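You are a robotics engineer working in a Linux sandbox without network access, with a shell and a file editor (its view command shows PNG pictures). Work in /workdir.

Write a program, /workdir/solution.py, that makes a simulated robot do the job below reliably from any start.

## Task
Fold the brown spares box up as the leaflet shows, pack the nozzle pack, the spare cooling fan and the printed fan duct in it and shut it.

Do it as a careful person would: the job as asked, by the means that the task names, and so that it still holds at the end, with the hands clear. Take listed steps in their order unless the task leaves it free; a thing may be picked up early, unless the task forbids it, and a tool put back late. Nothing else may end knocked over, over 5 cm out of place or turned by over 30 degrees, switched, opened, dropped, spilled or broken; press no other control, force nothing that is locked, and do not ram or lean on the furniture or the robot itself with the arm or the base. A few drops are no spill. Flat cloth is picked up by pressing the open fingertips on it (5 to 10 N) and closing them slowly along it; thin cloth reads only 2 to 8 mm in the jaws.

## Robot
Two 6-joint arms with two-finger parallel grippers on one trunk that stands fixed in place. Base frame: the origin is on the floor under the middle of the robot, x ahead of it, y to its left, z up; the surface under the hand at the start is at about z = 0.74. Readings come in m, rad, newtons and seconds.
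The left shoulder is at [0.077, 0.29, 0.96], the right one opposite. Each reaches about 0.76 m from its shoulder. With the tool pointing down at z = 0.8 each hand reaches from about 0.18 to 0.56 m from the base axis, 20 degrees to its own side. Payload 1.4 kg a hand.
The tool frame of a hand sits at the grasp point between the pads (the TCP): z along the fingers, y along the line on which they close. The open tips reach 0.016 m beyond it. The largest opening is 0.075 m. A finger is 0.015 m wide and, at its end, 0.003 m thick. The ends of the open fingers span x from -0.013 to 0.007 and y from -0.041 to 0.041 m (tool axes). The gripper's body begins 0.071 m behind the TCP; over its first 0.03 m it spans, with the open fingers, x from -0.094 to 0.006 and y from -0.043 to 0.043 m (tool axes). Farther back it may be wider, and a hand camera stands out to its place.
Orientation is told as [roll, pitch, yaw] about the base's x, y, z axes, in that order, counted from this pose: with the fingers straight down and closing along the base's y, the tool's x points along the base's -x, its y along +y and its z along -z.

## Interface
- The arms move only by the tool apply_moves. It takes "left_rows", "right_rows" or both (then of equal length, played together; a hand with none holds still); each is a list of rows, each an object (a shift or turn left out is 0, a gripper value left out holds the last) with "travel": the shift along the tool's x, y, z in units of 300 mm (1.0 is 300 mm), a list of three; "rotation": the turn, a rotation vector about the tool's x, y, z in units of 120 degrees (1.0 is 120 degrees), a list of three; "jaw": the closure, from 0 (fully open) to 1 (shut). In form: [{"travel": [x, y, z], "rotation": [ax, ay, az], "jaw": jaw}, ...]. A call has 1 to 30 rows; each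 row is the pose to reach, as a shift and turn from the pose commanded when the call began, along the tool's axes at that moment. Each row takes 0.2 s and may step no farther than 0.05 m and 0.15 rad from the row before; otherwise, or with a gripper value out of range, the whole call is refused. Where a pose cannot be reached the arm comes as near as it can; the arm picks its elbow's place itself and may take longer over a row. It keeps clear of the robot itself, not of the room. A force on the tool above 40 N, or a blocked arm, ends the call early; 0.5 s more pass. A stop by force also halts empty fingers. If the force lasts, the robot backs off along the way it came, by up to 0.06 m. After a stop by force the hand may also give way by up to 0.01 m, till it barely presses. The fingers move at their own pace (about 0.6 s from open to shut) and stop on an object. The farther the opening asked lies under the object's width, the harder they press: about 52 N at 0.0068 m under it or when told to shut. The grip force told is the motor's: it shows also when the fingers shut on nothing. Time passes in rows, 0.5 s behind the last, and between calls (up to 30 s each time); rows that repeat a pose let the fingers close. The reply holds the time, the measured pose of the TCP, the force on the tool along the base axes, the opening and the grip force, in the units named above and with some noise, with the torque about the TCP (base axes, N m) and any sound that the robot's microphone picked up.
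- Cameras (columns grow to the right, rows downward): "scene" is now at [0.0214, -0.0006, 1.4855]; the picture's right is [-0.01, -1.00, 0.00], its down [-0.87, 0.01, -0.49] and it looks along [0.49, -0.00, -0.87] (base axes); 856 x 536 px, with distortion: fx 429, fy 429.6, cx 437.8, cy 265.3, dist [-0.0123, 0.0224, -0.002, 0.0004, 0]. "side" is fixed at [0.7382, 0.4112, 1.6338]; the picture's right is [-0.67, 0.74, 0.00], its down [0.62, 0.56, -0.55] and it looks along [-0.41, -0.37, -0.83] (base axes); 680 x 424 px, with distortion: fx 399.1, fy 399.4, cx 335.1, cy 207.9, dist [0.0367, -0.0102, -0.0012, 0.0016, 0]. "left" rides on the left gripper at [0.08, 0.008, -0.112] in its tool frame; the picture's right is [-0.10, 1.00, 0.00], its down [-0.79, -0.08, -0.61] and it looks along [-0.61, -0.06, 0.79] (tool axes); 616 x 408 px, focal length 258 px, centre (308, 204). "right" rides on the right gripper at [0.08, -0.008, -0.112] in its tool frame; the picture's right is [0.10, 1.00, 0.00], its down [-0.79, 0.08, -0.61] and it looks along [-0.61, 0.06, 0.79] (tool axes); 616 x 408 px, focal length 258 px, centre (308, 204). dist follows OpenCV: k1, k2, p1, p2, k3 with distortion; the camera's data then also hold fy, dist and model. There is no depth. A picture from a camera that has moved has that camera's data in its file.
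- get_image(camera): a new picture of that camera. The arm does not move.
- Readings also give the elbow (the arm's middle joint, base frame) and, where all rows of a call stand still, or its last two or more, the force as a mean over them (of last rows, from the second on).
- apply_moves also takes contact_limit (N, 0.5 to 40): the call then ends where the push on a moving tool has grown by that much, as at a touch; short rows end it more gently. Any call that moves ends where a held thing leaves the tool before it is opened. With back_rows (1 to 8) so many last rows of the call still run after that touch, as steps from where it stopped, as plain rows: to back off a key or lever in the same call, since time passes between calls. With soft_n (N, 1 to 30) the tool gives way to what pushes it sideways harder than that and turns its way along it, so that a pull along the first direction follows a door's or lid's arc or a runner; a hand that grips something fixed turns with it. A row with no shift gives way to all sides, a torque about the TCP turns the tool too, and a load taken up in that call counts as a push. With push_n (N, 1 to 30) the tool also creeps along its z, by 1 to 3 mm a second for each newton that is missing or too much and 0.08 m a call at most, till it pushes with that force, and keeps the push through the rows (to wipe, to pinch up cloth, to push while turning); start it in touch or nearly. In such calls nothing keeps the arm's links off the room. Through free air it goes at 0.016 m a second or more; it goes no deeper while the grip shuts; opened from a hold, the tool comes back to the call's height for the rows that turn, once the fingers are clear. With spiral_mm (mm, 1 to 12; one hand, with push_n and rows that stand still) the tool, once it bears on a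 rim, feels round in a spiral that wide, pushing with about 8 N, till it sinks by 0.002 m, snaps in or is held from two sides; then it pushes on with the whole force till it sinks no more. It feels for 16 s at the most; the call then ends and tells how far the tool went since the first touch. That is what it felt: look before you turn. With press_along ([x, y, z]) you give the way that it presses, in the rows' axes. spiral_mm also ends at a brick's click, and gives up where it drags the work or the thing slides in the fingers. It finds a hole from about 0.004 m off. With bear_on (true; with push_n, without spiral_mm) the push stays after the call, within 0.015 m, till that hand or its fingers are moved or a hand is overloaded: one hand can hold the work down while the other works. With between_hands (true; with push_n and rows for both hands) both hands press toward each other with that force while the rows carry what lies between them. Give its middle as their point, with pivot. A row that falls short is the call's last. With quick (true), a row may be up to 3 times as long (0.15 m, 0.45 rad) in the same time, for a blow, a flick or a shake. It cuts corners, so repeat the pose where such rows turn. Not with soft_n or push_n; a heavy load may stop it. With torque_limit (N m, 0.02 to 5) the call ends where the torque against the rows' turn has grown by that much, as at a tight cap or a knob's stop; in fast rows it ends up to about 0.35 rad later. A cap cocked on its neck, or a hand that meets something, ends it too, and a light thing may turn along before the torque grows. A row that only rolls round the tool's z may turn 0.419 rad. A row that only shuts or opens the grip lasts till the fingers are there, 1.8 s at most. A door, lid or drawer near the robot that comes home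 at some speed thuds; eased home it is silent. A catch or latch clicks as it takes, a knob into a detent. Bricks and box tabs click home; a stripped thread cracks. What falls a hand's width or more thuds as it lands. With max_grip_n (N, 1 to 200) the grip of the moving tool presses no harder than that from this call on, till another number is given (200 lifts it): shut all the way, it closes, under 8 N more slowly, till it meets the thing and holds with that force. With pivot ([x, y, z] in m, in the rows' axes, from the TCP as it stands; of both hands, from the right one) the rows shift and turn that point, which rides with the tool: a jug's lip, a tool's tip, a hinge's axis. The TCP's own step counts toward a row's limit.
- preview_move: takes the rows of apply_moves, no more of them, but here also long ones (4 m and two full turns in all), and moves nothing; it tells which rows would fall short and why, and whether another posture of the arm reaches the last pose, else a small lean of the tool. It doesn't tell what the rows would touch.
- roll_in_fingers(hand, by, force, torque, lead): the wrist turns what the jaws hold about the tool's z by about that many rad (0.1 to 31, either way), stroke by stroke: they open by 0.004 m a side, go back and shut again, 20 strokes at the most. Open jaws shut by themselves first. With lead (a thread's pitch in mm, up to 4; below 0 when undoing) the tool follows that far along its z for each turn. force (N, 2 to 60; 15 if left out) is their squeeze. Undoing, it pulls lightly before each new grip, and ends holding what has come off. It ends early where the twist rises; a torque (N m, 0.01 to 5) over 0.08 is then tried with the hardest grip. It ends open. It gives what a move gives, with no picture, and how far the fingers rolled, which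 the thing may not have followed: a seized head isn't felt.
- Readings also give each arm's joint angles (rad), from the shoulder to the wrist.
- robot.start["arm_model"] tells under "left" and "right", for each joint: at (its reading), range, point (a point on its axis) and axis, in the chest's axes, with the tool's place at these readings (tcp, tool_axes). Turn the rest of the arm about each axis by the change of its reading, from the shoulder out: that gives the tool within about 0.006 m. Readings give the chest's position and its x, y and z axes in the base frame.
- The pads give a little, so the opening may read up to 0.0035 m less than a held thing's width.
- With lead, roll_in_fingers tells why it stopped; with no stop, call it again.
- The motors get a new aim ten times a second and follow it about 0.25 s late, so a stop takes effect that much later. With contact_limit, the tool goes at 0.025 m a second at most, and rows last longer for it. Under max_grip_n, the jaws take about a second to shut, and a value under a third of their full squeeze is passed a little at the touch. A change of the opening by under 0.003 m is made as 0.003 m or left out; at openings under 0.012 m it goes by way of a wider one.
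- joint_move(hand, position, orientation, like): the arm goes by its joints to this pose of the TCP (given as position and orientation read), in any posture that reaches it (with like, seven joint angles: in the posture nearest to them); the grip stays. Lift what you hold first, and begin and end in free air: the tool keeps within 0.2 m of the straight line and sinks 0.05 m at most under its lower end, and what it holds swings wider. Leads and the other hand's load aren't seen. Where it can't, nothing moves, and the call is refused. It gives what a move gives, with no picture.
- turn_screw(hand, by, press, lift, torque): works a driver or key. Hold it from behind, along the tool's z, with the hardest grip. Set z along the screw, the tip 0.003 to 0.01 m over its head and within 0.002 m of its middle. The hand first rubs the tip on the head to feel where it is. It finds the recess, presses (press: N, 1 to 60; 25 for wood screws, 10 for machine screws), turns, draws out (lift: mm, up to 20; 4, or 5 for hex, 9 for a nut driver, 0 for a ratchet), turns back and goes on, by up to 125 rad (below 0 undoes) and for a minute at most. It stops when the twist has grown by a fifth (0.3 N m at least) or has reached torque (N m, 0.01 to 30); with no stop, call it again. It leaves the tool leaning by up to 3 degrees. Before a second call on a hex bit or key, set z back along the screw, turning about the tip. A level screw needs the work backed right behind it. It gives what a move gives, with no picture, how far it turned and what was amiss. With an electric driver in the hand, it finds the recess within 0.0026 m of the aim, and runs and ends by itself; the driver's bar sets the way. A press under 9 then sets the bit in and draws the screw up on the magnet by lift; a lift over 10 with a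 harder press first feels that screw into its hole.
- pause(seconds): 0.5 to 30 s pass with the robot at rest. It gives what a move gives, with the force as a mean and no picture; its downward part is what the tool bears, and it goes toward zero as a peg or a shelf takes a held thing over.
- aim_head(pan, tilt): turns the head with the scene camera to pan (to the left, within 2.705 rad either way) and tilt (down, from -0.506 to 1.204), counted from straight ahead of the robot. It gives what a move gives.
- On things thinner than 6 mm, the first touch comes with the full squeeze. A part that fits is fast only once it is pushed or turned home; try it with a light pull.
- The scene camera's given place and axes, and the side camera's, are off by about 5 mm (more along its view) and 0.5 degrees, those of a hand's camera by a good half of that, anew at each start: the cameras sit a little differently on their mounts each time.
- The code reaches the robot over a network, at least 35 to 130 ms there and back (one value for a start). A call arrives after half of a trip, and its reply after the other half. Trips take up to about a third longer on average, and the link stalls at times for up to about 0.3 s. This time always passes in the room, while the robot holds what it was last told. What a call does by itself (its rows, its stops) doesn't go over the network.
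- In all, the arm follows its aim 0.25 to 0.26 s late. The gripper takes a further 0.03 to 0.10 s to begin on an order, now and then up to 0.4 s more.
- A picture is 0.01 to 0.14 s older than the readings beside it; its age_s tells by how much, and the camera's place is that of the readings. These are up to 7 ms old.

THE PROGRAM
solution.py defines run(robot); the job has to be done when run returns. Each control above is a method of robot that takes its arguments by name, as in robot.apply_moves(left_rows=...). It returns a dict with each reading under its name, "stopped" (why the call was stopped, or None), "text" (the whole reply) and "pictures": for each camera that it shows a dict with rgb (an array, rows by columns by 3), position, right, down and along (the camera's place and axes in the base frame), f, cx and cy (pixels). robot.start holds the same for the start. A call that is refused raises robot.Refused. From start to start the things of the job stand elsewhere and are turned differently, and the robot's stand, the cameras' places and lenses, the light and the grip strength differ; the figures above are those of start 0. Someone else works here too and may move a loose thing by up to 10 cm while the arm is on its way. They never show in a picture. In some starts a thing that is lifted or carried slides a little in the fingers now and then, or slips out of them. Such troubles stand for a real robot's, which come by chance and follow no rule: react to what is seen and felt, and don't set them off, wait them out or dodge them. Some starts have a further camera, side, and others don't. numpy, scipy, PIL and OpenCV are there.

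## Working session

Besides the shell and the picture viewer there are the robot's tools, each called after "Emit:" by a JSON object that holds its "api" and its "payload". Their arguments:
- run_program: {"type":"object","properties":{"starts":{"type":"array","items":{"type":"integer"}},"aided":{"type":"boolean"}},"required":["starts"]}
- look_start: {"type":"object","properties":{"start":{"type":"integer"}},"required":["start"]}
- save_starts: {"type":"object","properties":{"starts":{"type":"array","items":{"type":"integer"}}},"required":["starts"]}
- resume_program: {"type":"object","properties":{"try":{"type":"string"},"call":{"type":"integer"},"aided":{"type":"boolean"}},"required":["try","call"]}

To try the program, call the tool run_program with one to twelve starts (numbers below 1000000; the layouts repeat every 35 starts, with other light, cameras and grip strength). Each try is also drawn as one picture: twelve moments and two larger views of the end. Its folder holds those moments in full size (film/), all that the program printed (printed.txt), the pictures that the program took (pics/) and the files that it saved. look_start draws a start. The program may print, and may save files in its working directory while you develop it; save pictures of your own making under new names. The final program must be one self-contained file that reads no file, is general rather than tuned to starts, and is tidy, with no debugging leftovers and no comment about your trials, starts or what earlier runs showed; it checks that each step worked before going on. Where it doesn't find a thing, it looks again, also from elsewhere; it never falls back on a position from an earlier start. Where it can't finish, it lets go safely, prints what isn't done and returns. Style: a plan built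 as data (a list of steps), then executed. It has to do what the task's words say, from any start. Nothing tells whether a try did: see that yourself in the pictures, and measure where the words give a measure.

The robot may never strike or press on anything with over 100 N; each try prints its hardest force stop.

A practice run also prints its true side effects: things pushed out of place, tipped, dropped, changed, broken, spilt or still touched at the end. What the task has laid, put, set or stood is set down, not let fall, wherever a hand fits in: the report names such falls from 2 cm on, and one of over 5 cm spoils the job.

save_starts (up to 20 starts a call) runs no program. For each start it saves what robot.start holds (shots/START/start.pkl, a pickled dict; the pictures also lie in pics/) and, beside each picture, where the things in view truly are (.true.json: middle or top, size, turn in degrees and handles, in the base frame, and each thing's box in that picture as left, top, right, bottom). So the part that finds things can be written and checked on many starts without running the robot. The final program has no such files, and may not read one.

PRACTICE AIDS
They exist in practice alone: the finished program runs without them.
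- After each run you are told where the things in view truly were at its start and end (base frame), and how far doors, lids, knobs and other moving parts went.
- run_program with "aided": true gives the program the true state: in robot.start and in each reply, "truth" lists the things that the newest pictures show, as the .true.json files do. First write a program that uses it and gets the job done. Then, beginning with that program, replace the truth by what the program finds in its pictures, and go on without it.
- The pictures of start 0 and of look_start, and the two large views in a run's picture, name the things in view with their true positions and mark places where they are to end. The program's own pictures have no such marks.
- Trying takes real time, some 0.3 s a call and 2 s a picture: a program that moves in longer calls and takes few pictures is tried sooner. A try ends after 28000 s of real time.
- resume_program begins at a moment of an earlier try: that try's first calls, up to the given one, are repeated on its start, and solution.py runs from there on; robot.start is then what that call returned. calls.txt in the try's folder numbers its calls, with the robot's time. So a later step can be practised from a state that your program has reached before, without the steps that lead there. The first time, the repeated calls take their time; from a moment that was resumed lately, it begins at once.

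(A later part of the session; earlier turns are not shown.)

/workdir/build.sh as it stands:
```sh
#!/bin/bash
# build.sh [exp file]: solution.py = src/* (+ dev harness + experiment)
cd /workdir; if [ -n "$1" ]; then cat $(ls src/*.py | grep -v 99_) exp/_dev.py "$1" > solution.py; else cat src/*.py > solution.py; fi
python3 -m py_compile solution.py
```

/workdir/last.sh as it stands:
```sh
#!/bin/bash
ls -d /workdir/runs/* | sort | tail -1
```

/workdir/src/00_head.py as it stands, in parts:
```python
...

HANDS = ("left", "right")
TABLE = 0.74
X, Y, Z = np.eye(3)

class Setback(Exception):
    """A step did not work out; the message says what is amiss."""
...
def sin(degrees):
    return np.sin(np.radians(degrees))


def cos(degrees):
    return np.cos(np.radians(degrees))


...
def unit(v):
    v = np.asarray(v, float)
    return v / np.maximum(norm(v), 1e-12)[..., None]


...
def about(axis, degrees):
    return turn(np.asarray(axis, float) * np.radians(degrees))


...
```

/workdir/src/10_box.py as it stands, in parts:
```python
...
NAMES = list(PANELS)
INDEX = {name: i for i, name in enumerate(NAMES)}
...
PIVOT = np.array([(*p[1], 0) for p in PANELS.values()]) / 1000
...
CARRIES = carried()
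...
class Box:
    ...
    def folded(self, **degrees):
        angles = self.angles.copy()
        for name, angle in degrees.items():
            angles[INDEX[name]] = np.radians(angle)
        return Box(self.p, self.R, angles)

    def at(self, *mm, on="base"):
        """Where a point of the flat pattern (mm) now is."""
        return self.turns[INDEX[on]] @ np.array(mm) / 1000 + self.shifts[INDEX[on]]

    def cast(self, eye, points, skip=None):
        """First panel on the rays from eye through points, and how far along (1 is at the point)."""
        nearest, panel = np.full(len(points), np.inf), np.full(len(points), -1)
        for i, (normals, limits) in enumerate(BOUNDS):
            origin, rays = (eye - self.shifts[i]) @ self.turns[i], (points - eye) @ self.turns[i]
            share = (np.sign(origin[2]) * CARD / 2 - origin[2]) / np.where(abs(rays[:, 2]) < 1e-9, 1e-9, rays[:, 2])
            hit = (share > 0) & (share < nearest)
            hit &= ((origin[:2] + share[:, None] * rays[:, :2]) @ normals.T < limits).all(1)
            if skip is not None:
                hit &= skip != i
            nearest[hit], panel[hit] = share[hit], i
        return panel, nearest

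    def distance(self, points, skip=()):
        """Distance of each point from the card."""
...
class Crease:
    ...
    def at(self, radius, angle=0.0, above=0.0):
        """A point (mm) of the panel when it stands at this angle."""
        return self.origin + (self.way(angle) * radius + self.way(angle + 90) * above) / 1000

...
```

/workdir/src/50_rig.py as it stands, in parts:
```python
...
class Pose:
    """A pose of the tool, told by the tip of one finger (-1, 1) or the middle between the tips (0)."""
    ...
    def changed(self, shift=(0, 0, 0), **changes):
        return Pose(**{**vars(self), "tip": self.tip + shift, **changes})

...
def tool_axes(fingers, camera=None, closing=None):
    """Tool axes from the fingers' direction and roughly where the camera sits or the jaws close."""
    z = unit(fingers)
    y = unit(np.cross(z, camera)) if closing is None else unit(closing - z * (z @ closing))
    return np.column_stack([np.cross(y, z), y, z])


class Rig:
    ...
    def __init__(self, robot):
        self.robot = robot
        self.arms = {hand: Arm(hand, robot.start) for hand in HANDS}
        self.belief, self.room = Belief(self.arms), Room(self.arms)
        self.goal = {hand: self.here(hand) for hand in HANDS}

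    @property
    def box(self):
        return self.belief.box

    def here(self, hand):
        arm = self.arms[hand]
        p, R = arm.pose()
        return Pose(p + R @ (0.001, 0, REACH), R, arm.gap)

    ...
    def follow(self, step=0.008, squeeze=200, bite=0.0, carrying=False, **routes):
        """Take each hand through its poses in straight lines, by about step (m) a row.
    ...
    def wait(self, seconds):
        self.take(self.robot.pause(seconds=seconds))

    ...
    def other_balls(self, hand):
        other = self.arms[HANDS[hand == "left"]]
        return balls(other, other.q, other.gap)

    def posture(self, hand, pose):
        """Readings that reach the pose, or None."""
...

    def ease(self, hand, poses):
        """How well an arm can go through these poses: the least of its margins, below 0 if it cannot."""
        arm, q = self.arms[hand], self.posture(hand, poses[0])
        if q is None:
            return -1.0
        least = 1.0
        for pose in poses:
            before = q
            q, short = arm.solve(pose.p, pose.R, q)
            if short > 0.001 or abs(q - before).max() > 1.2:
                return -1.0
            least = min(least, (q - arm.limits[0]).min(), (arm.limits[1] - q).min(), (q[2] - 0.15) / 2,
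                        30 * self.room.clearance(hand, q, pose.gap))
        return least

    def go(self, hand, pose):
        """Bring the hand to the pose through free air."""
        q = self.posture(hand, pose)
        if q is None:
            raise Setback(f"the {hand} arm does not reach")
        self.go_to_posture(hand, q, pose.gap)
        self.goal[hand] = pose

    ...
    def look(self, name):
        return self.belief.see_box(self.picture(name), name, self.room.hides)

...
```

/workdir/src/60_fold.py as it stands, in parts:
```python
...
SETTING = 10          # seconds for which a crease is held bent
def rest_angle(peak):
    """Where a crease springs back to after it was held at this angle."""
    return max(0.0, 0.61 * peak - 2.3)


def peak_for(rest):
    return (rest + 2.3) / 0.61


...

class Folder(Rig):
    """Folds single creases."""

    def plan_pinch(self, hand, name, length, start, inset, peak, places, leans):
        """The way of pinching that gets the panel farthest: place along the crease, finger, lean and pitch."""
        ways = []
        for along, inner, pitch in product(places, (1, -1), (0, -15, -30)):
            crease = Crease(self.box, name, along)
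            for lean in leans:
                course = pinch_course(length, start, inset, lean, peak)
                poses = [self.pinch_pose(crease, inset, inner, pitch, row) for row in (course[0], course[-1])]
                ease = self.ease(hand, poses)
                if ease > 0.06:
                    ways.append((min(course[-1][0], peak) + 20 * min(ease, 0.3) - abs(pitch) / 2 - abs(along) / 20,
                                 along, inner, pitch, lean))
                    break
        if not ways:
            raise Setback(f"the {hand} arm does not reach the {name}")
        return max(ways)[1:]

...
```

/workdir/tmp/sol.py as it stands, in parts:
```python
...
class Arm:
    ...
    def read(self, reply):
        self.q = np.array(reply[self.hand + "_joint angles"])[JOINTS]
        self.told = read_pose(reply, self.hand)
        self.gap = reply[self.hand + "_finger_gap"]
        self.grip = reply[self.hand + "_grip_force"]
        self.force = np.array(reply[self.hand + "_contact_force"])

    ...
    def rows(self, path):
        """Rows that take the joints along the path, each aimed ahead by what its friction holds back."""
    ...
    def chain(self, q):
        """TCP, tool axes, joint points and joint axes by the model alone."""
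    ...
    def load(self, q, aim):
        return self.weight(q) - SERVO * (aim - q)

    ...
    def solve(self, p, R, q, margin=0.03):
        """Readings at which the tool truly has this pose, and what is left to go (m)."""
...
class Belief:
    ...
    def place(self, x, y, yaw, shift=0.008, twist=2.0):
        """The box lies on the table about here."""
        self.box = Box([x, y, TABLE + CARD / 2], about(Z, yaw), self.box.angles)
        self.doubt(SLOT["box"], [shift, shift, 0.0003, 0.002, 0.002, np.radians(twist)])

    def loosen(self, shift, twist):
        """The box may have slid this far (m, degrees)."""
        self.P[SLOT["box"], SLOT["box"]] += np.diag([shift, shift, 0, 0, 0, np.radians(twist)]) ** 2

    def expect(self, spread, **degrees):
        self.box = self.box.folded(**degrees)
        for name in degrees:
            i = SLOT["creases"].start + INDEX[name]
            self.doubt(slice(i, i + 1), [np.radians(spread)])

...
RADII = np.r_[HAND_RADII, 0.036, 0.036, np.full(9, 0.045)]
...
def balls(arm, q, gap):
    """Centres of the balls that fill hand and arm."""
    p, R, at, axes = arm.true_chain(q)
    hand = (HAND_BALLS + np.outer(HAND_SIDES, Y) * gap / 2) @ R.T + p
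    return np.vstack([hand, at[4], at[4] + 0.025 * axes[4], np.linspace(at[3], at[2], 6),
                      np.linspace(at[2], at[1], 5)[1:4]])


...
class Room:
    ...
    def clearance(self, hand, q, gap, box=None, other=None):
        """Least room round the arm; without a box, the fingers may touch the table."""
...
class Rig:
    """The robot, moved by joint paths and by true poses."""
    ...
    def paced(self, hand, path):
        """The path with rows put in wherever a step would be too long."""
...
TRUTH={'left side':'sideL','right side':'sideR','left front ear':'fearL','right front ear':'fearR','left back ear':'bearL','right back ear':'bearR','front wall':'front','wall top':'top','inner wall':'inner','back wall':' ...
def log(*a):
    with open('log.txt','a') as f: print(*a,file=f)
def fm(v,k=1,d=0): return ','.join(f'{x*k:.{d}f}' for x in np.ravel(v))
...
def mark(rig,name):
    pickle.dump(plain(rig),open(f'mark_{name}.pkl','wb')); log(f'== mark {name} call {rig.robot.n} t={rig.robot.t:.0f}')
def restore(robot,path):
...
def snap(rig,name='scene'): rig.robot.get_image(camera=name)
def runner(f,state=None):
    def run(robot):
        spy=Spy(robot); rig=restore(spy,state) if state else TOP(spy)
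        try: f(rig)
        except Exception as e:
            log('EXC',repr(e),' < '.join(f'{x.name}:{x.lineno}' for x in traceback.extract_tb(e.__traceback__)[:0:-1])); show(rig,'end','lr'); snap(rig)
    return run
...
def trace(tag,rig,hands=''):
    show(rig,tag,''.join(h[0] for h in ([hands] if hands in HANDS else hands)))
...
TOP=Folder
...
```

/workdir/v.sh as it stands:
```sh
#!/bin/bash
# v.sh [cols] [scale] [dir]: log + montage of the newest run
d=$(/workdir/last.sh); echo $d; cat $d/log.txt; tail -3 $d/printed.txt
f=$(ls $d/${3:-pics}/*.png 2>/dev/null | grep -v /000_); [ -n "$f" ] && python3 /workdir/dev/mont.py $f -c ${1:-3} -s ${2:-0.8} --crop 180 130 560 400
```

View /workdir/tmp/a.png

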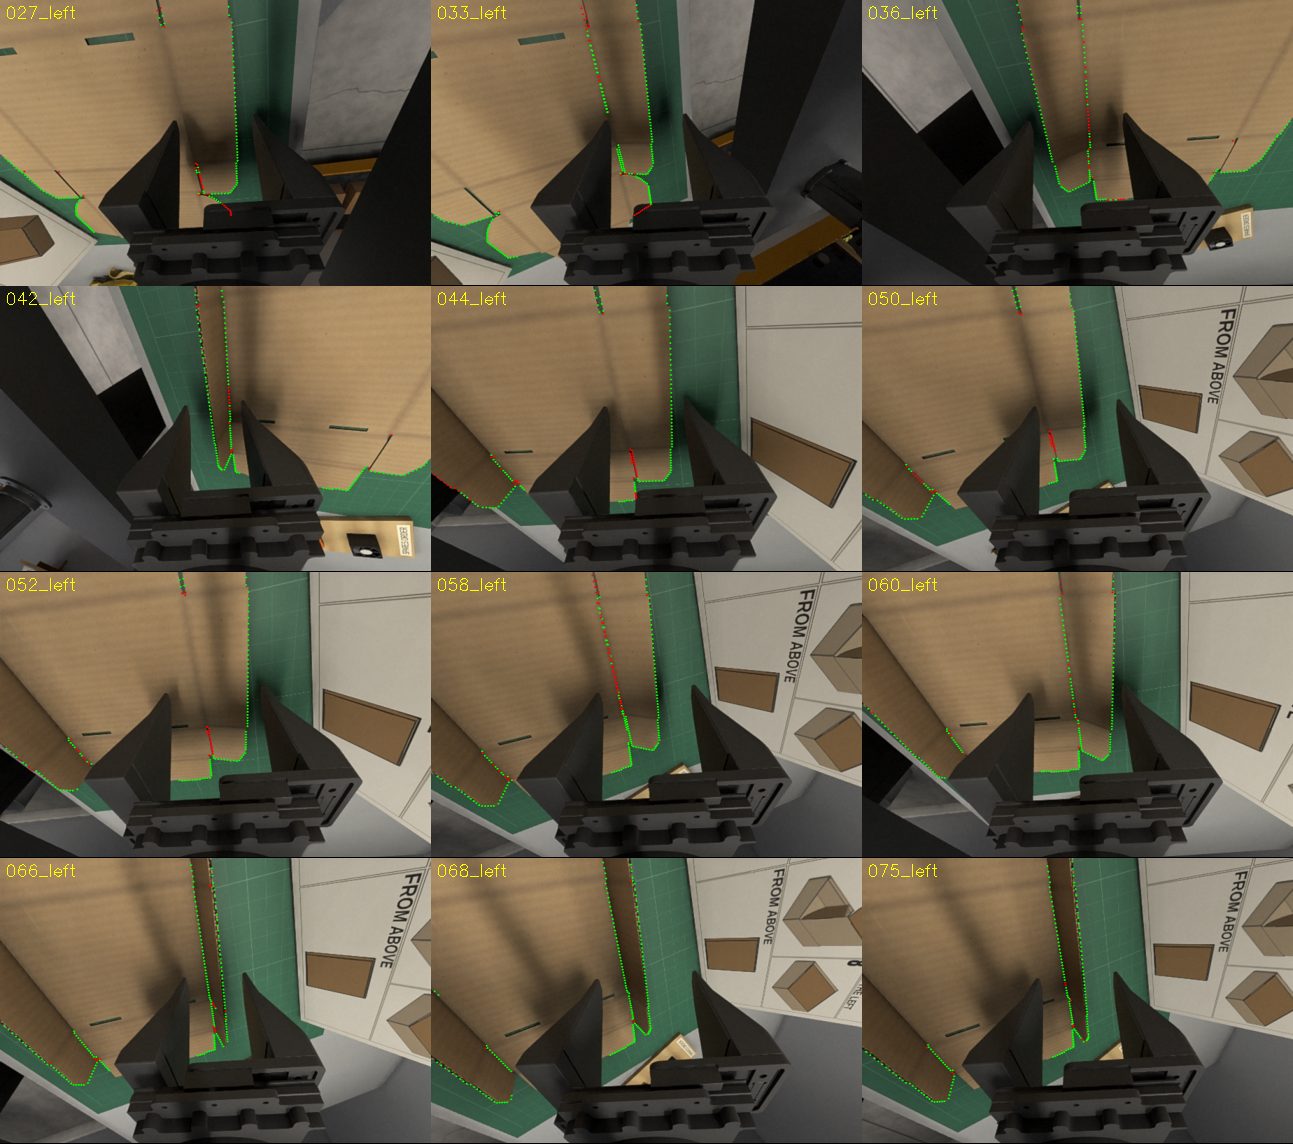

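```bash
cd /workdir
python3 - <<'E'
p='src/50_rig.py'; s=open(p).read()
a=s.index("    def ease(self"); b=s.index("    def go(self")
s=s[:a]+'''    def rehearse(self, hand, poses):
        """Postures for as many of the poses as the arm can go through, and its least margin up to each."""
        arm, q = self.arms[hand], self.posture(hand, poses[0])
        postures, margins = [], [1.0]
        for pose in poses if q is not None else ():
            before = q
            q, short = arm.solve(pose.p, pose.R, q)
            margin = min((q - arm.limits[0]).min(), (arm.limits[1] - q).min(), (q[2] - 0.15) / 2,
                         30 * self.room.clearance(hand, q, pose.gap))
            if short > 0.001 or abs(q - before).max() > 1.2 or margin < 0.06:
                break
            postures.append(q)
            margins.append(min(margin, margins[-1]))
        return postures, margins[1:]

    def ease(self, hand, poses):
        """The least margin with which an arm goes through all these poses, 0 if it cannot."""
        postures, margins = self.rehearse(hand, poses)
        return margins[-1] if len(postures) == len(poses) else 0.0

'''+s[b:]
s=s.replace("other = self.arms[HANDS[hand == \"left\"]]","other = self.arms[OTHER[hand]]")
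s=s.replace("        self.goal = {hand: self.here(hand) for hand in HANDS}\n","        self.goal = {hand: self.here(hand) for hand in HANDS}\n")
open(p,'w').write(s)
p='src/00_head.py'; s=open(p).read()
s=s.replace('HANDS = ("left", "right")\n','HANDS = ("left", "right")\nOTHER = {"left": "right", "right": "left"}\n')
open(p,'w').write(s)
p='src/60_fold.py'; s=open(p).read()
s=s.replace("if ease > 0.06:","if ease:")
s=s.replace('''class Folder(Rig):''','''def held(box, name, spot, heading, flip, gap=0.0):
    """The hand with a panel between its pads: tips at spot, fingers toward heading (mm and degrees, lying flat)."""
    axes = box.turns[INDEX[name]]
    return Pose(box.at(*spot, 0, on=name), tool_axes(axes @ (cos(heading), sin(heading), 0), closing=flip * axes[:, 2]), gap)


class Folder(Rig):''')
s=s.rstrip()+'''

    def hold_down(self, hand, spots, busy):
        """Press shut fingertips on one of these spots of flat card, clear of the other arm in its postures busy."""
        others = [balls(self.arms[OTHER[hand]], q, 0.03) for q in busy[::2] + busy[-1:]]

        def room(q):
            return min(self.room.clearance(hand, q, 0, None, other) for other in others)

        if self.goal[hand].force.any() and room(self.arms[hand].q) > 0.02:
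            return
        self.let_up(hand)
        ways = []
        for (name, spot), tilt, spin in product(spots, (15, 30, 45), (0, 50, -50, 90, -90)):
            tip = self.box.at(*spot, 1.4, on=name)
            outward = unit((tip - self.arms[hand].points[0]) * (1, 1, 0))
            pose = Pose(tip, tool_axes(outward * sin(tilt) - Z * cos(tilt), camera=-outward) @ about(Z, spin), 0)
            postures, margins = self.rehearse(hand, [pose, pose.changed(0.04 * Z)])
            if len(postures) == 2:
                standing = self.box.distance(balls(self.arms[hand], postures[0], 0), skip=self.box.flat()) - RADII
                ways.append((min(room(postures[0]), 0.04) + min(margins[-1], 0.3) / 20 - tilt / 5000
                             if standing.min() > 0.01 else -1, len(ways), name, spot, pose.R))
        if not ways or max(ways)[0] < 0.01:
            raise Setback(f"the {hand} hand finds no place to hold the box down")
        score, _, name, spot, R = max(ways)
        log('  pin',name,spot,fm(R[:,2],1,2),round(score,3))
        self.go(hand, Pose(self.box.at(*spot, 40, on=name), R, 0))
        self.look(hand)
        down = Pose(self.box.at(*spot, 0, on=name), R, 0)
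        self.follow(0.005, **{hand: [down.changed(0.006 * Z), down, down.changed(force=-12 * Z)]})

    def let_up(self, hand):
        if self.goal[hand].force.any():
            free = self.goal[hand].changed(force=(0, 0, 0))
            self.follow(**{hand: [free, free.changed(0.06 * Z)]})

    def plan_bend(self, hand, name, spots, headings, start, peak):
        """The grip on a panel's faces that turns it farthest, its angles and the arm's postures."""
        ways = []
        for spot, heading, flip in product(spots, headings, (1, -1)):
            for first in (start, start + 12, start + 24):
                angles = np.linspace(first, peak, int((peak - first) / 8) + 2)
                poses = [held(self.box.folded(**{name: a}), name, spot, heading, flip, 0.01) for a in angles]
                postures, margins = self.rehearse(hand, poses)
                if postures:
                    score = angles[len(postures) - 1] + 20 * min(margins[-1], 0.3) - (first - start) / 4
                    ways.append((score - abs(heading - headings[0]) / 5, -len(ways), (spot, heading, flip),
                                 angles[:len(postures)], postures))
                    break
        if not ways:
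            raise Setback(f"the {hand} arm does not reach the {name}")
        return max(ways)[2:]

    def bend(self, hand, name, spots, headings, peak, pins=(), **meanwhile):
        """Grip a panel by its faces and turn it about its crease; returns the angle reached."""
        grip, angles, postures = self.plan_bend(hand, name, spots, headings, self.box[name], peak)
        log('  bend',name,grip,np.round(angles[[0,-1]]))
        if pins:
            self.hold_down(OTHER[hand], pins, postures)

        def pose(angle, gap=0.0, back=0.0, **others):
            there = held(self.box.folded(**{name: angle}, **others), name, *grip, gap)
            return there.changed(-back * there.R[:, 2])

        wide = 0.024 + (angles[0] - self.box[name]) / 900
        self.go(hand, pose(angles[0], wide, 0.035))
        self.look(hand)
        self.follow(0.005, **{hand: [pose(angles[0], wide, 0.03), pose(angles[0], wide)]})
        self.follow(0.004, bite=0.0, **{hand: [pose(angles[0])] * 3})
        trace('grip',self,hand)
        if not 0.0005 < self.arms[hand].gap < 0.006: log('   gap?',self.arms[hand].gap)
        self.follow(**{hand: [pose(angle, **meanwhile) for angle in angles]})
        trace('bent',self,hand)
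        self.wait(SETTING)
        rest = max(rest_angle(angles[-1]), angles[0])
        self.follow(**{hand: [pose(angle, **meanwhile) for angle in np.linspace(angles[-1], rest, 6)]})
        self.follow(**{hand: [pose(rest, 0.024, **meanwhile)] * 3 + [pose(rest, 0.024, 0.035, **meanwhile)]})
        trace('off',self,hand)
        self.belief.loosen(*((0.002, 0.7) if pins else (0.008, 3)))
        return angles[-1]

    def fold_ear(self, hand, name, rest):
        side = "side" + name[-1]
        sx, sy = np.sign(PIVOT[INDEX[name], :2])
        headings = [90 + 90 * sx + pitch for pitch in (0, 15, -15, 30, -30)]
        pins = [("inner", (x, -150)) for x in (-60, 0, 60)] + [("lid", (x, 215)) for x in (-55, 0, 55)]
        for _ in range(4):
            peak = self.bend(hand, name, [(sx * 120, sy * 101)], headings, peak_for(rest), pins, **{side: 88})
            self.belief.expect(8, **{name: max(self.box[name], rest_angle(peak))})
            self.belief.expect(4, **{side: self.box[side]})
            self.look(hand)
            if self.box[name] > rest - 5:
                return
        raise Setback(f"the {name} does not stay in")


'''
open(p,'w').write(s)
p='src/10_box.py'; s=open(p).read()
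s=s.replace('''    def cast(self''','''    def flat(self):
        """Names of the panels that lie on the table."""
        return [name for i, name in enumerate(NAMES) if (abs(self.angles[CARRIES[:, i]]) < 0.1).all()]

    def cast(self''')
open(p,'w').write(s)
E
cat > exp/e2.py <<'E'
def main(rig):
    for n in ('fearL','fearR','bearR','bearL'):
        rig.fold_ear('left',n,92)
    rig.let_up('right'); snap(rig); mark(rig,'ears')
run=runner(main,'028:R')
E
./build.sh exp/e2.py
```

```text
(no output)
```

Emit:
{"api": "resume_program", "payload": {"try": "028_start0", "call": 75, "aided": true}}

```text
start 0: the program ran to its end; ended at 224 s after 1 calls; force stops 0; side effects: none; picture: runs/029_start0/film.png
truly, at the start (base frame, m): brown spares box middle [0.389, 0.134, 0.741], turned -5.0 degrees; nozzle pack middle [0.34, -0.228, 0.758], turned 111.0 degrees; brown spares box inside top [0.389, 0.136, 0.743], turned -5.0 degrees; spare cooling fan middle [0.499, -0.167, 0.759], turned 111.0 degrees; printed fan duct middle [0.42, -0.198, 0.759], turned 111.0 degrees; spares order board middle [0.424, -0.196, 0.744], turned 111.0 degrees; brown spares box left side middle [0.278, 0.144, 0.741], turned to -0.0 degrees (shut 90.0, open 0.0); brown spares box left front ear middle [0.27, 0.049, 0.741], turned to -0.0 degrees (shut 90.0, open 0.0); brown spares box left back ear middle [0.286, 0.237, 0.741], turned to 0.0 degrees (shut 90.0, open 0.0); brown spares box front wall middle [0.381, 0.041, 0.741], turned to -0.0 degrees (shut 90.0, open 0.0); brown spares box back wall middle [0.397, 0.228, 0.741], turned to -0.0 degrees (shut 90.0, open 0.0); brown spares box inner wall middle [0.376, -0.014, 0.741], turned to 0.0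 degrees (shut 90.0, open 0.0); brown spares box wall top middle [0.379, 0.013, 0.741], turned to -0.0 degrees (shut 90.0, open 0.0); brown spares box left lid wing middle [0.305, 0.327, 0.741], turned to 0.0 degrees (shut 90.0, open 0.0); brown spares box right side middle [0.5, 0.125, 0.741], turned to -0.0 degrees (shut 90.0, open 0.0); brown spares box lid middle [0.404, 0.316, 0.741], turned to -0.0 degrees (shut 90.0, open 0.0)
truly, at the end (base frame, m): brown spares box middle [0.377, 0.135, 0.742], turned -6.0 degrees; nozzle pack middle [0.34, -0.228, 0.758], turned 111.0 degrees; brown spares box inside top [0.377, 0.137, 0.743], turned -6.0 degrees; spare cooling fan middle [0.499, -0.167, 0.759], turned 111.0 degrees; printed fan duct middle [0.42, -0.198, 0.759], turned 111.0 degrees; brown spares box right side middle [0.465, 0.127, 0.766], turned to 85.5 degrees (shut 90.0, open 0.0); brown spares box right back ear middle [0.475, 0.219, 0.766], turned to -2.1 degrees (shut 90.0, open 0.0); brown spares box right front ear middle [0.456, 0.032, 0.766], turned to -1.5 degrees (shut 90.0, open 0.0); brown spares box back wall middle [0.386, 0.229, 0.742], turned to -0.0 degrees (shut 90.0, open 0.0); brown spares box front wall middle [0.368, 0.042, 0.742], turned to 0.0 degrees (shut 90.0, open 0.0); brown spares box wall top middle [0.365, 0.014, 0.742], turned to -0.0 degrees (shut 90.0, open 0.0); brown spares box left side middle [0.288, 0.144, 0.766], turned to 82.8 degrees (shut 90.0, open 0.0); brown spares box inner wall middle [0.362, -0.013, 0.742], turned to -0.0 degrees (shut 90.0, open 0.0); brown spares box left back ear middle [0.297, 0.237, 0.766], turned to 0.1 degrees (shut 90.0, open 0.0); brown spares box left front ear middle [0.278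, 0.049, 0.766], turned to 0.0 degrees (shut 90.0, open 0.0); brown spares box right lid wing middle [0.495, 0.31, 0.742], turned to 0.0 degrees (shut 90.0, open 0.0)
truly, parts that move: brown spares box left side turns from 90 (shut) to 0 (open) degrees: -0 at the start, -0 to 140.5 on the way, 82.8 at the end; brown spares box left front ear turns from 90 (shut) to 0 (open) degrees: -0 at the start, -8.9 to -0 on the way, 0 at the end; brown spares box left back ear turns from 90 (shut) to 0 (open) degrees: 0 at the start, -9.2 to 0.1 on the way, 0.1 at the end; brown spares box front wall turns from 90 (shut) to 0 (open) degrees: -0 at the start, -0 to 0.1 on the way, 0 at the end; brown spares box back wall turns from 90 (shut) to 0 (open) degrees: -0 at the start, -0 to 0.1 on the way, -0 at the end; brown spares box inner wall turns from 90 (shut) to 0 (open) degrees: 0 at the start, 0 to 0 on the way, -0 at the end; brown spares box wall top turns from 90 (shut) to 0 (open) degrees: -0 at the start, -0 to -0 on the way, -0 at the end; brown spares box left lid wing turns from 90 (shut) to 0 (open) degrees: 0 at the start, 0 to 0 on the way, 0 at the end
```

```bash
cd /workdir && ./v.sh 3 .7 ov
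```

```text
/workdir/runs/029_start0
  bend fearL ((np.float64(-120.0), np.float64(-101.0)), np.float64(0.0), 1) [  0. 155.]
EXC Setback('the right hand finds no place to hold the box down') hold_down:1096 < bend:1131 < fold_ear:1160 < main:1273
 75 end l:45,3,66 e -0,2,-0 dR 1,0,-0 F -1,1,-1 g59/0 | r:-18,-621,238 e 2,-1,-1 dR 0,-0,0 F 2,-0,0 g75/0 | box 2,-0,1 y-1 t0 sideR=86 bearR=-2 fearR=-2 sideL=83
```

```bash
cd /workdir && cat > dev/dry.py <<'E'
"""dry run: kinematics only. usage: from dry import *; rig=dry('028:R') or dry(start=5)"""
import sys,pickle,json,glob,shutil,os,time
shutil.copy('/workdir/solution.py','/workdir/tmp/sol.py'); sys.path.insert(0,'/workdir/tmp')
import sol
from sol import *
def _play(self,paths,carrying=False,**k):
    for h,p in paths.items():
        a=self.arms[h]; a.rows(self.paced(h,p)); a.q=a.wanted.copy(); a.aim=a.q.copy(); a.gap=max(p[-1][1],0.002); a.told=a.chain(a.q)[:2]
Rig.play=_play; Rig.look=lambda s,n:(None,None); Rig.wait=lambda s,t:None
sol.log=lambda *a:print(*a); sol.trace=lambda *a:None; sol.snap=lambda *a:None; sol.mark=lambda *a:None; sol.show=lambda *a:None
def truth(s):
    T={}
    for f in glob.glob(f'/workdir/shots/{s}/pics/*.true.json'):
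        d=json.load(open(f))
        for t in (d if isinstance(d,list) else d.get('things',d)):
            n=TRUTH.get(t['name'].replace('brown spares box','').strip())
            if n: T[n]=t
    return T
def dry(state=None,start=0):
    class R: pass
    R.start=pickle.load(open(f'/workdir/shots/{start}/start.pkl','rb')); R.truth=truth(start); R.fresh={}; R.n=0; R.t=0
    if state: return restore(R,state)
    rig=TOP(R); t=R.truth['box']; rig.belief.place(*t['centre'][:2],t['yaw']); return rig
E
cat > tmp/t.py <<'E'
sys_path=__import__('sys').path; sys_path.insert(0,'dev')
from dry import *
rig=dry('028:R'); self=rig
grip,angles,busy=rig.plan_bend('left','fearL',[(-120,-101)],[0],0,155)
hand='right'
others = [balls(self.arms[OTHER[hand]], q, 0.03) for q in busy[::2] + busy[-1:]]
for spot,tilt,spin in product([(0,-150),(60,-150)],(15,30,45),(0,50,-50,90,-90)):
    tip = self.box.at(*spot, 1.4, on='inner')
    outward = unit((tip - self.arms[hand].points[0]) * (1, 1, 0))
    pose = Pose(tip, tool_axes(outward * sin(tilt) - Z * cos(tilt), camera=-outward) @ about(Z, spin), 0)
    postures, margins = self.rehearse(hand, [pose, pose.changed(0.04 * Z)])
    if postures: print(spot,tilt,spin,np.round(margins,2),round(min(self.room.clearance(hand, postures[0], 0, None, o) for o in others),3),round((self.box.distance(balls(self.arms[hand], postures[0], 0), skip=self.box.flat()) - RADII).min(),3))
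    else: print(spot,tilt,spin,'-')
print(rig.box.flat())
E
python3 tmp/t.py
```

```text
(0, -150) 15 0 [0.81 0.79] -0.059 0.06
(0, -150) 15 50 [0.85 0.83] -0.052 0.06
(0, -150) 15 -50 [0.84 0.83] -0.061 0.054
(0, -150) 15 90 [0.57 0.57] -0.043 0.073
(0, -150) 15 -90 [0.64 0.64] -0.067 0.031
(0, -150) 30 0 [0.94 0.94] -0.061 0.069
(0, -150) 30 50 [0.88 0.88] -0.041 0.074
(0, -150) 30 -50 [0.89 0.89] -0.066 0.046
(0, -150) 30 90 [0.57 0.57] -0.042 0.078
(0, -150) 30 -90 [0.65 0.65] -0.062 0.025
(0, -150) 45 0 [0.46 0.46] -0.055 0.067
(0, -150) 45 50 [0.62 0.62] -0.024 0.074
(0, -150) 45 -50 [0.63 0.63] -0.048 0.039
(0, -150) 45 90 [0.55 0.54] -0.035 0.074
(0, -150) 45 -90 [0.56 0.54] -0.044 0.023
(60, -150) 15 0 [0.68 0.66] -0.046 0.013
(60, -150) 15 50 [0.73 0.71] -0.039 0.027
(60, -150) 15 -50 [0.73 0.71] -0.066 0.027
(60, -150) 15 90 [0.56 0.56] -0.039 0.033
(60, -150) 15 -90 [0.63 0.62] -0.069 0.033
(60, -150) 30 0 [0.88 0.86] -0.056 0.025
(60, -150) 30 50 [0.91 0.9 ] -0.027 0.031
(60, -150) 30 -50 [0.91 0.9 ] -0.077 0.031
(60, -150) 30 90 [0.56 0.56] -0.041 0.034
(60, -150) 30 -90 [0.63 0.63] -0.083 0.034
(60, -150) 45 0 [0.46 0.46] -0.038 0.031
(60, -150) 45 50 [0.81 0.81] -0.006 0.032
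(60, -150) 45 -50 [0.81 0.81] -0.053 0.032
(60, -150) 45 90 [0.54 0.54] -0.036 0.034
(60, -150) 45 -90 [0.63 0.63] -0.049 0.031
['base', 'front', 'top', 'inner', 'back', 'lid', 'wingL', 'wingR', 'flap']
```

```bash
cd /workdir && python3 - <<'E'
p='src/60_fold.py'; s=open(p).read()
a=s.index("    def bend(self")
s=s[:a]+'''    def bend(self, hand, name, spots, headings, peak, bearing=None, **meanwhile):
        """Grip a panel by its faces and turn it about its crease; returns the angle reached.

        The hand leans on the table through the card at the point bearing (mm, box frame), so that the box stays.
        """
        grip, angles, postures = self.plan_bend(hand, name, spots, headings, self.box[name], peak)
        log('  bend',name,fm(np.hstack(grip)),np.round(angles[[0,-1]]))

        def pose(angle, gap=0.0, back=0.0, **others):
            there = held(self.box.folded(**{name: angle}, **others), name, *grip, gap)
            return there.changed(-back * there.R[:, 2])

        def leaning(angle):
            there, force = pose(angle, **meanwhile), -Z * np.interp(angle, (0, 120), (4, 10)) * (bearing is not None)
            return there.changed(force=force, torque=np.cross(self.box.at(*bearing or Z) - there.tip, force))

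        wide = 0.024 + (angles[0] - self.box[name]) / 900
        self.go(hand, pose(angles[0], wide, 0.035))
        self.look(hand)
        self.follow(0.005, **{hand: [pose(angles[0], wide, 0.03), pose(angles[0], wide)]})
        self.follow(0.004, **{hand: [pose(angles[0])] * 3})
        trace('grip',self,hand)
        for part in np.array_split(angles,4):
            self.follow(**{hand: [leaning(angle) for angle in part]})
            trace('bent',self,hand)
        self.wait(SETTING)
        rest = max(rest_angle(angles[-1]), angles[0])
        self.follow(**{hand: [leaning(angle) for angle in np.linspace(angles[-1], rest, 6)] + [pose(rest, **meanwhile)]})
        trace('back',self,hand)
        self.follow(**{hand: [pose(rest, 0.024, **meanwhile)] * 3 + [pose(rest, 0.024, 0.035, **meanwhile)]})
        trace('off',self,hand)
        self.belief.loosen(0.008, 3)
        return angles[-1]

    def fold_ear(self, hand, name, rest):
        side = "side" + name[-1]
        sx, sy = np.sign(PIVOT[INDEX[name], :2])
        headings = [90 + 90 * sx + pitch for pitch in (0, 15, -15, 30, -30)]
        for _ in range(3):
            peak = self.bend(hand, name, [(sx * 117, sy * 101)], headings, peak_for(rest), (sx * 80, sy * 40, 0),
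                             **{side: 88})
            self.belief.expect(8, **{name: max(self.box[name], rest_angle(peak))})
            self.belief.expect(4, **{side: self.box[side]})
            self.look(hand)
            if self.box[name] > rest - 7:
                return
        raise Setback(f"the {name} does not stay in")


'''
open(p,'w').write(s)
E
./build.sh exp/e2.py; cat > tmp/t.py <<'E'
sys_path=__import__('sys').path; sys_path.insert(0,'dev')
from dry import *
rig=dry('028:R'); t=time.time(); sol.main(rig); print(time.time()-t)
E
python3 tmp/t.py
```

```text
  bend fearL -117,-101,0,1 [  0. 155.]
  bend fearR 117,-101,180,1 [ -0. 155.]
  bend bearR 117,101,180,-1 [  0. 155.]
  bend bearL -117,101,0,-1 [ -0. 155.]
1.086360216140747
```

Emit:
{"api": "resume_program", "payload": {"try": "028_start0", "call": 75, "aided": true}}

```text
start 0: the program ran to its end; ended at 491 s after 99 calls; force stops 0; side effects: none; picture: runs/030_start0/film.png
truly, at the start (base frame, m): brown spares box middle [0.389, 0.134, 0.741], turned -5.0 degrees; nozzle pack middle [0.34, -0.228, 0.758], turned 111.0 degrees; brown spares box inside top [0.389, 0.136, 0.743], turned -5.0 degrees; spare cooling fan middle [0.499, -0.167, 0.759], turned 111.0 degrees; printed fan duct middle [0.42, -0.198, 0.759], turned 111.0 degrees; spares order board middle [0.424, -0.196, 0.744], turned 111.0 degrees; brown spares box left side middle [0.278, 0.144, 0.741], turned to -0.0 degrees (shut 90.0, open 0.0); brown spares box left front ear middle [0.27, 0.049, 0.741], turned to -0.0 degrees (shut 90.0, open 0.0); brown spares box left back ear middle [0.286, 0.237, 0.741], turned to 0.0 degrees (shut 90.0, open 0.0); brown spares box front wall middle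 [0.381, 0.041, 0.741], turned to -0.0 degrees (shut 90.0, open 0.0); brown spares box back wall middle [0.397, 0.228, 0.741], turned to -0.0 degrees (shut 90.0, open 0.0); brown spares box inner wall middle [0.376, -0.014, 0.741], turned to 0.0 degrees (shut 90.0, open 0.0); brown spares box wall top middle [0.379, 0.013, 0.741], turned to -0.0 degrees (shut 90.0, open 0.0); brown spares box left lid wing middle [0.305, 0.327, 0.741], turned to 0.0 degrees (shut 90.0, open 0.0); brown spares box right side middle [0.5, 0.125, 0.741], turned to -0.0 degrees (shut 90.0, open 0.0); brown spares box lid middle [0.404, 0.316, 0.741], turned to -0.0 degrees (shut 90.0, open 0.0)
truly, at the end (base frame, m): brown spares box middle [0.421, 0.13, 0.742], turned -15.0 degrees; nozzle pack middle [0.34, -0.228, 0.758], turned 111.0 degrees; brown spares box inside top [0.422, 0.132, 0.743], turned -15.0 degrees; spare cooling fan middle [0.499, -0.167, 0.759], turned 111.0 degrees; printed fan duct middle [0.42, -0.198, 0.759], turned 111.0 degrees; brown spares box left back ear middle [0.379, 0.209, 0.769], turned to 90.8 degrees (shut 90.0, open 0.0); brown spares box left side middle [0.335, 0.153, 0.766], turned to 83.9 degrees (shut 90.0, open 0.0); brown spares box back wall middle [0.446, 0.221, 0.742], turned to -0.0 degrees (shut 90.0, open 0.0); brown spares box right back ear middle [0.498, 0.18, 0.768], turned to 85.7 degrees (shut 90.0, open 0.0); brown spares box left front ear middle [0.346, 0.083, 0.769], turned to 90.5 degrees (shut 90.0, open 0.0); brown spares box lid middle [0.468, 0.306, 0.742], turned to 0.0 degrees (shut 90.0, open 0.0); brown spares box left lid wing middle [0.372, 0.335, 0.742], turned to 0.0 degrees (shut 90.0, open 0.0); brown spares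 box right side middle [0.506, 0.107, 0.766], turned to 86.0 degrees (shut 90.0, open 0.0); brown spares box right front ear middle [0.461, 0.05, 0.768], turned to 87.6 degrees (shut 90.0, open 0.0); brown spares box front wall middle [0.397, 0.04, 0.742], turned to 0.2 degrees (shut 90.0, open 0.0); brown spares box right lid wing middle [0.566, 0.283, 0.742], turned to 0.1 degrees (shut 90.0, open 0.0)
truly, parts that move: brown spares box left side turns from 90 (shut) to 0 (open) degrees: -0 at the start, -0 to 88.6 on the way, 83.9 at the end; brown spares box left front ear turns from 90 (shut) to 0 (open) degrees: -0 at the start, -0 to 153.1 on the way, 90.5 at the end; brown spares box left back ear turns from 90 (shut) to 0 (open) degrees: 0 at the start, -0.1 to 152.9 on the way, 90.8 at the end; brown spares box front wall turns from 90 (shut) to 0 (open) degrees: -0 at the start, -0 to 0.5 on the way, 0.2 at the end; brown spares box back wall turns from 90 (shut) to 0 (open) degrees: -0 at the start, -0.8 to 0.4 on the way, -0 at the end; brown spares box inner wall turns from 90 (shut) to 0 (open) degrees: 0 at the start, 0 to 0 on the way, -0 at the end; brown spares box wall top turns from 90 (shut) to 0 (open) degrees: -0 at the start, -0 to -0 on the way, -0 at the end; brown spares box left lid wing turns from 90 (shut) to 0 (open) degrees: 0 at the start, 0 to 0 on the way, 0 at the end
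```

```bash
cd /workdir && ./v.sh 3 .7 ov
```

```text
/workdir/runs/030_start0
  bend fearL -117,-101,0,1 [  0. 155.]
    look 77 left 114/142 -0.1,1.6,0.1 bearR=0/-2
 79 grip l:-90,-99,28 e 0,2,-2 dR 0,0,-0 F -0,1,1 g2/52 | box 0,-0,1 y-1 t0 sideL=84 fearR=-2 sideR=85 bearR=-2
 80 bent l:-67,-93,29 e -1,1,-3 dR 0,0,-0 F -3,2,3 g2/52 | box -1,-0,1 y0 t0 fearL=38 sideL=88 fearR=-2 sideR=85 bearR=-2
 81 bent l:-55,-74,29 e -1,-1,-2 dR -0,0,-0 F 1,-0,8 g2/52 | box -2,0,1 y1 t0 fearL=76 sideL=88 fearR=-2 sideR=85 bearR=-2
 82 bent l:-57,-52,29 e -1,-2,-3 dR 0,-0,-0 F -2,1,4 g2/52 | box -2,1,1 y1 t0 fearL=114 sideL=88 fearR=-2 sideR=85 bearR=-2
 83 bent l:-73,-35,28 e -1,-1,-3 dR 0,0,-0 F -2,0,6 g2/52 | box -2,1,1 y1 t0 fearL=153 sideL=88 sideR=85 fearR=-2 bearR=-2
 85 back l:-53,-64,30 e -0,0,-2 dR -0,0,-0 F -1,0,-1 g2/52 | box -2,1,1 y1 t0 fearL=90 sideL=88 fearR=-2 sideR=85 bearR=-2
 86 off l:-54,-64,66 e -1,0,-0 dR 0,0,-0 F 1,-1,-1 g24/0 | box -2,1,1 y1 t0 fearL=90 sideL=84 fearR=-2 sideR=85 bearR=-2
    look 87 left 224/287 2.0,0.7,0.6 sideL=82/84 fearL=88/90 bearR=0/-2
  bend fearR 117,-101,180,1 [ -0. 155.]
    look 90 left 238/359 -1.0,1.3,0.4 fearL=88/90 bearR=0/-2
 92 grip l:87,-101,27 e -2,0,-3 dR 0,0,-0 F -1,1,-0 g2/52 | box -0,2,1 y-0 t0 sideR=86 fearL=90 bearR=-2 sideL=84
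 93 bent l:64,-93,28 e -1,0,-3 dR 0,0,0 F -1,-0,6 g2/52 | box 1,3,-0 y-1 t0 fearR=38 sideR=88 fearL=90 sideL=84 bearR=-2
 94 bent l:51,-74,29 e -2,-0,-2 dR -0,1,0 F 5,-1,8 g2/52 | box 1,5,1 y-2 t0 fearR=75 sideR=87 fearL=90 sideL=84 bearR=-2
 95 bent l:55,-49,29 e -1,1,-3 dR -0,1,1 F 3,-1,11 g2/52 | box 1,5,1 y-2 t0 fearR=114 sideR=88 fearL=90 bearR=-2 sideL=84
 96 bent l:63,-32,29 e -9,2,-2 dR 1,1,4 F -2,1,10 g2/52 | box 16,26,1 y-17 t0 fearR=134 sideR=87 fearL=90 bearR=-2 sideL=84
 98 back l:50,-61,31 e -3,4,-1 dR 1,1,0 F -7,3,-0 g2/52 | box 19,24,1 y-16 t0 fearR=77 sideR=87 fearL=90 sideL=84 bearR=-2
 99 off l:54,-64,65 e 0,0,-2 dR 0,-0,0 F -0,-0,-2 g24/0 | box 19,23,1 y-16 t0 fearR=77 sideR=86 fearL=90 sideL=84 bearR=-2
    look 100 left 150/181 4.2,-9.1,-1.0 fearL=88/90 bearR=0/-2
  bend fearR 117,-101,180,1 [ 78. 155.]
    look 102 left 150/182 0.8,-1.5,0.6 fearL=88/90 bearR=-0/-2
104 grip l:52,-72,28 e -2,1,-4 dR 0,0,-0 F -0,0,-1 g2/52 | box 1,2,1 y-1 t0 fearR=78 sideR=86 fearL=90 sideL=84 bearR=-2
105 bent l:51,-63,27 e -1,1,-4 dR -0,1,0 F 3,1,7 g2/52 | box 1,2,1 y-1 t0 fearR=93 sideR=87 fearL=90 sideL=84 bearR=-2
106 bent l:55,-48,27 e -1,2,-4 dR -0,0,1 F 3,0,9 g2/52 | box 1,2,1 y-1 t0 fearR=116 sideR=87 fearL=90 bearR=-2 sideL=84
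107 bent l:64,-36,27 e -1,3,-5 dR -0,-0,2 F 6,-1,8 g2/52 | box 1,2,1 y-1 t0 fearR=137 sideR=88 fearL=90 bearR=-2 sideL=84
108 bent l:64,-31,27 e -9,2,-4 dR 0,1,3 F 3,-1,9 g2/53 | box 9,19,-0 y-12 t0 fearR=139 sideR=86 fearL=90 bearR=-2 sideL=83
110 back l:47,-63,31 e -5,2,-1 dR 1,1,0 F 1,1,-1 g2/52 | box 12,18,2 y-12 t0 fearR=81 sideR=86 fearL=90 sideL=83 bearR=-2
111 off l:53,-62,65 e -0,2,-2 dR 0,0,0 F 0,1,-1 g24/0 | box 13,17,1 y-12 t0 fearR=81 sideR=86 fearL=90 sideL=83 bearR=-2
    look 112 left 145/183 3.5,-8.1,-0.1 fearL=88/90 fearR=84/81 bearR=-0/-2
  bend fearR 117,-101,180,1 [ 84. 155.]
    look 114 left 156/186 0.5,0.0,0.1 fearL=88/90 fearR=84/81 bearR=-0/-2
116 grip l:51,-70,29 e -3,-0,-3 dR 0,1,-0 F 0,0,-0 g2/52 | box 2,2,1 y-1 t0 fearR=84 sideR=85 fearL=90 sideL=83 bearR=-2
117 bent l:51,-59,28 e -1,1,-3 dR -0,0,1 F -4,1,8 g2/52 | box 2,2,1 y-1 t0 fearR=99 sideR=86 fearL=90 sideL=83 bearR=-2
118 bent l:57,-43,28 e -1,3,-4 dR -0,0,1 F 4,1,9 g2/52 | box 2,1,1 y-1 t0 fearR=123 sideR=87 fearL=90 bearR=-2 sideL=83
119 bent l:64,-35,27 e -0,4,-4 dR -0,-0,1 F 3,1,8 g2/52 | box 2,1,1 y-1 t0 fearR=138 sideR=87 fearL=90 bearR=-2 back=-1 sideL=83
120 bent l:71,-31,27 e -2,3,-4 dR -0,-0,3 F -9,3,9 g2/52 | box 6,6,1 y-4 t0 fearR=148 sideR=87 bearR=-2 fearL=90 sideL=83
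122 back l:51,-66,30 e -2,-1,-2 dR 0,0,-0 F 7,0,-0 g2/52 | box 7,6,1 y-5 t0 fearR=88 sideR=86 fearL=90 sideL=83 bearR=-2
123 off l:54,-66,65 e -0,-1,-2 dR 0,-0,0 F 4,-0,-1 g24/0 | box 7,6,1 y-5 t0 fearR=88 sideR=86 fearL=90 sideL=83 bearR=-2
    look 124 left 152/185 -1.4,0.6,-0.1 fearL=88/90 fearR=91/88 bearR=-0/-2
  bend bearR 117,101,180,-1 [ -0. 155.]
    look 126 left 183/255 -2.5,-4.2,0.6 fearR=91/88 bearR=-0/-2
128 grip l:87,102,29 e -1,1,-1 dR 0,0,-0 F 3,1,1 g2/52 | box -1,0,1 y-0 t0 sideR=87 fearR=88 sideL=83
129 bent l:63,94,29 e -2,1,-2 dR 0,1,-0 F -9,-3,7 g2/52 | box 1,-2,-0 y2 t0 bearR=37 sideR=88 fearR=88 sideL=83
130 bent l:51,73,30 e -2,-0,-1 dR 0,1,-1 F -3,-0,7 g2/52 | box 1,-2,-0 y2 t0 bearR=75 sideR=88 fearR=88 sideL=83 fearL=90
131 bent l:53,49,30 e -3,-1,-2 dR 0,1,-0 F 2,0,11 g2/51 | box 1,-2,-0 y2 t0 bearR=114 sideR=88 fearR=88 sideL=83 fearL=90
132 bent l:67,29,30 e -6,-5,-1 dR -1,1,-2 F 5,3,9 g2/52 | box 6,-12,-0 y9 t0 bearR=144 sideR=88 fearR=88 sideL=83 fearL=90
134 back l:47,64,31 e -5,-1,-0 dR -0,1,0 F -8,-3,-0 g2/52 | box 8,-12,1 y9 t0 bearR=84 sideR=88 fearR=88 sideL=83 fearL=90
135 off l:52,65,64 e -1,0,-2 dR -0,0,-0 F -0,1,-1 g24/0 | box 8,-12,1 y9 t0 bearR=84 sideR=86 fearR=88 sideL=83 fearL=90
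    look 136 left 184/229 4.4,5.0,0.2 fearL=88/90 fearR=91/88
  bend bearR 117,101,180,-1 [ 84. 155.]
    look 138 left 190/233 -1.5,1.4,-0.2 fearL=88/90 fearR=91/88
140 grip l:51,70,31 e -2,0,-2 dR 0,0,-0 F -1,0,-0 g2/52 | box 1,-3,1 y0 t0 bearR=83 sideR=86 fearR=88 sideL=83 fearL=90
141 bent l:52,58,29 e -1,-2,-3 dR 0,0,-1 F 3,0,7 g2/52 | box 1,-3,1 y0 t0 bearR=99 sideR=87 fearR=88 sideL=83 fearL=90
142 bent l:58,44,29 e -0,-2,-3 dR 1,0,-1 F -7,-3,10 g2/52 | box 1,-3,1 y0 t0 bearR=122 sideR=87 fearR=88 sideL=83 fearL=90
143 bent l:64,37,29 e 0,-2,-2 dR 1,0,-1 F 4,-0,8 g2/52 | box 1,-3,1 y0 t0 bearR=138 sideR=87 fearR=88 sideL=83 fearL=90
144 bent l:73,32,28 e 0,-2,-3 dR 1,-0,-1 F 3,-0,8 g2/52 | box 10,-13,1 y7 t0 bearR=146 sideR=88 fearR=88 sideL=83 fearL=90
146 back l:51,66,31 e -2,2,-1 dR 0,0,0 F -10,-3,-0 g2/52 | box 10,-13,1 y7 t0 bearR=84 sideR=87 fearR=88 sideL=83 fearL=90
147 off l:53,65,66 e -1,0,-1 dR 0,0,-0 F 3,0,-1 g24/0 | box 10,-13,1 y7 t0 bearR=84 sideR=86 fearR=88 sideL=83 fearL=90
    look 148 left 188/230 0.7,3.8,0.3 fearL=88/90 fearR=91/88
  bend bearR 117,101,180,-1 [ 85. 155.]
    look 150 left 190/235 -0.4,0.7,0.5 fearL=88/90 fearR=91/88
152 grip l:52,69,31 e -1,0,-1 dR 0,-0,-0 F 3,0,2 g2/52 | box 1,-2,-0 y0 t0 bearR=84 sideR=86 fearR=88 sideL=83 fearL=90
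153 bent l:52,59,30 e -1,-1,-2 dR 1,0,-1 F 2,-0,10 g2/52 | box 1,-2,-0 y0 t0 bearR=99 sideR=87 fearR=88 sideL=83 fearL=90
154 bent l:57,44,29 e -1,-2,-3 dR 1,0,-1 F -1,-1,11 g2/53 | box 1,-2,-0 y0 t0 bearR=123 sideR=87 fearR=88 sideL=83 fearL=90
155 bent l:64,37,29 e -0,-2,-2 dR 1,0,-1 F 1,-1,9 g2/52 | box 1,-2,-0 y0 t0 bearR=138 sideR=87 fearR=88 sideL=83 fearL=90
156 bent l:71,32,28 e -1,-2,-3 dR 1,-0,-2 F 5,-0,7 g2/52 | box 8,-10,-0 y5 t0 bearR=147 sideR=88 fearR=88 sideL=83 fearL=90
158 back l:52,63,32 e -1,-2,1 dR 0,0,-0 F -4,0,-0 g2/52 | box 10,-11,2 y6 t1 bearR=86 sideR=87 fearR=88 sideL=83 fearL=90
159 off l:54,65,66 e -0,0,-0 dR 0,-0,-0 F -2,1,-1 g24/0 | box 10,-11,1 y6 t0 bearR=86 sideR=86 fearR=88 sideL=83 fearL=90
    look 160 left 185/229 -0.5,2.7,0.2 fearL=88/90 fearR=90/88
  bend bearL -117,101,0,-1 [ -0. 155.]
    look 163 left 183/214 0.3,1.7,1.0 fearL=88/90
165 grip l:-92,102,28 e -2,1,-2 dR 0,0,1 F 0,0,1 g2/52 | box -1,-1,1 y0 t0 sideL=82 bearR=86 fearL=90 sideR=86
166 bent l:-68,93,29 e -2,-0,-2 dR 0,0,1 F -2,-0,4 g2/52 | box -3,-2,-0 y-1 t0 bearL=38 sideL=88 bearR=86 fearL=90 sideR=86
167 bent l:-55,74,30 e -2,1,-2 dR 0,1,1 F 5,-1,7 g2/52 | box -4,-2,1 y-2 t0 bearL=76 sideL=89 bearR=86 fearL=90 sideR=86 fearR=88
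168 bent l:-57,50,30 e -1,-1,-1 dR 0,0,0 F 3,-1,8 g2/52 | box -3,-3,-0 y-2 t0 bearL=114 sideL=88 bearR=86 fearL=90 sideR=86 fearR=88
169 bent l:-74,32,30 e -1,-1,-1 dR -0,0,0 F 1,-1,10 g2/52 | box -3,-3,-0 y-2 t0 bearL=153 sideL=88 fearL=90 bearR=86 sideR=86 fearR=88
171 back l:-52,64,31 e 0,-0,-1 dR 0,0,0 F 1,-0,-0 g2/52 | box -3,-3,1 y-2 t0 bearL=91 sideL=88 bearR=86 fearL=90 sideR=86 fearR=88
172 off l:-52,65,68 e 1,1,1 dR -0,-0,0 F -2,-1,-1 g24/0 | box -3,-3,1 y-2 t0 bearL=91 sideL=84 bearR=86 fearL=90 sideR=86 fearR=88
    look 173 left 295/403 1.8,0.3,-0.5 sideL=80/84 fearL=88/90 fearR=90/88 bearL=94/91
== mark ears call 174 t=491
```

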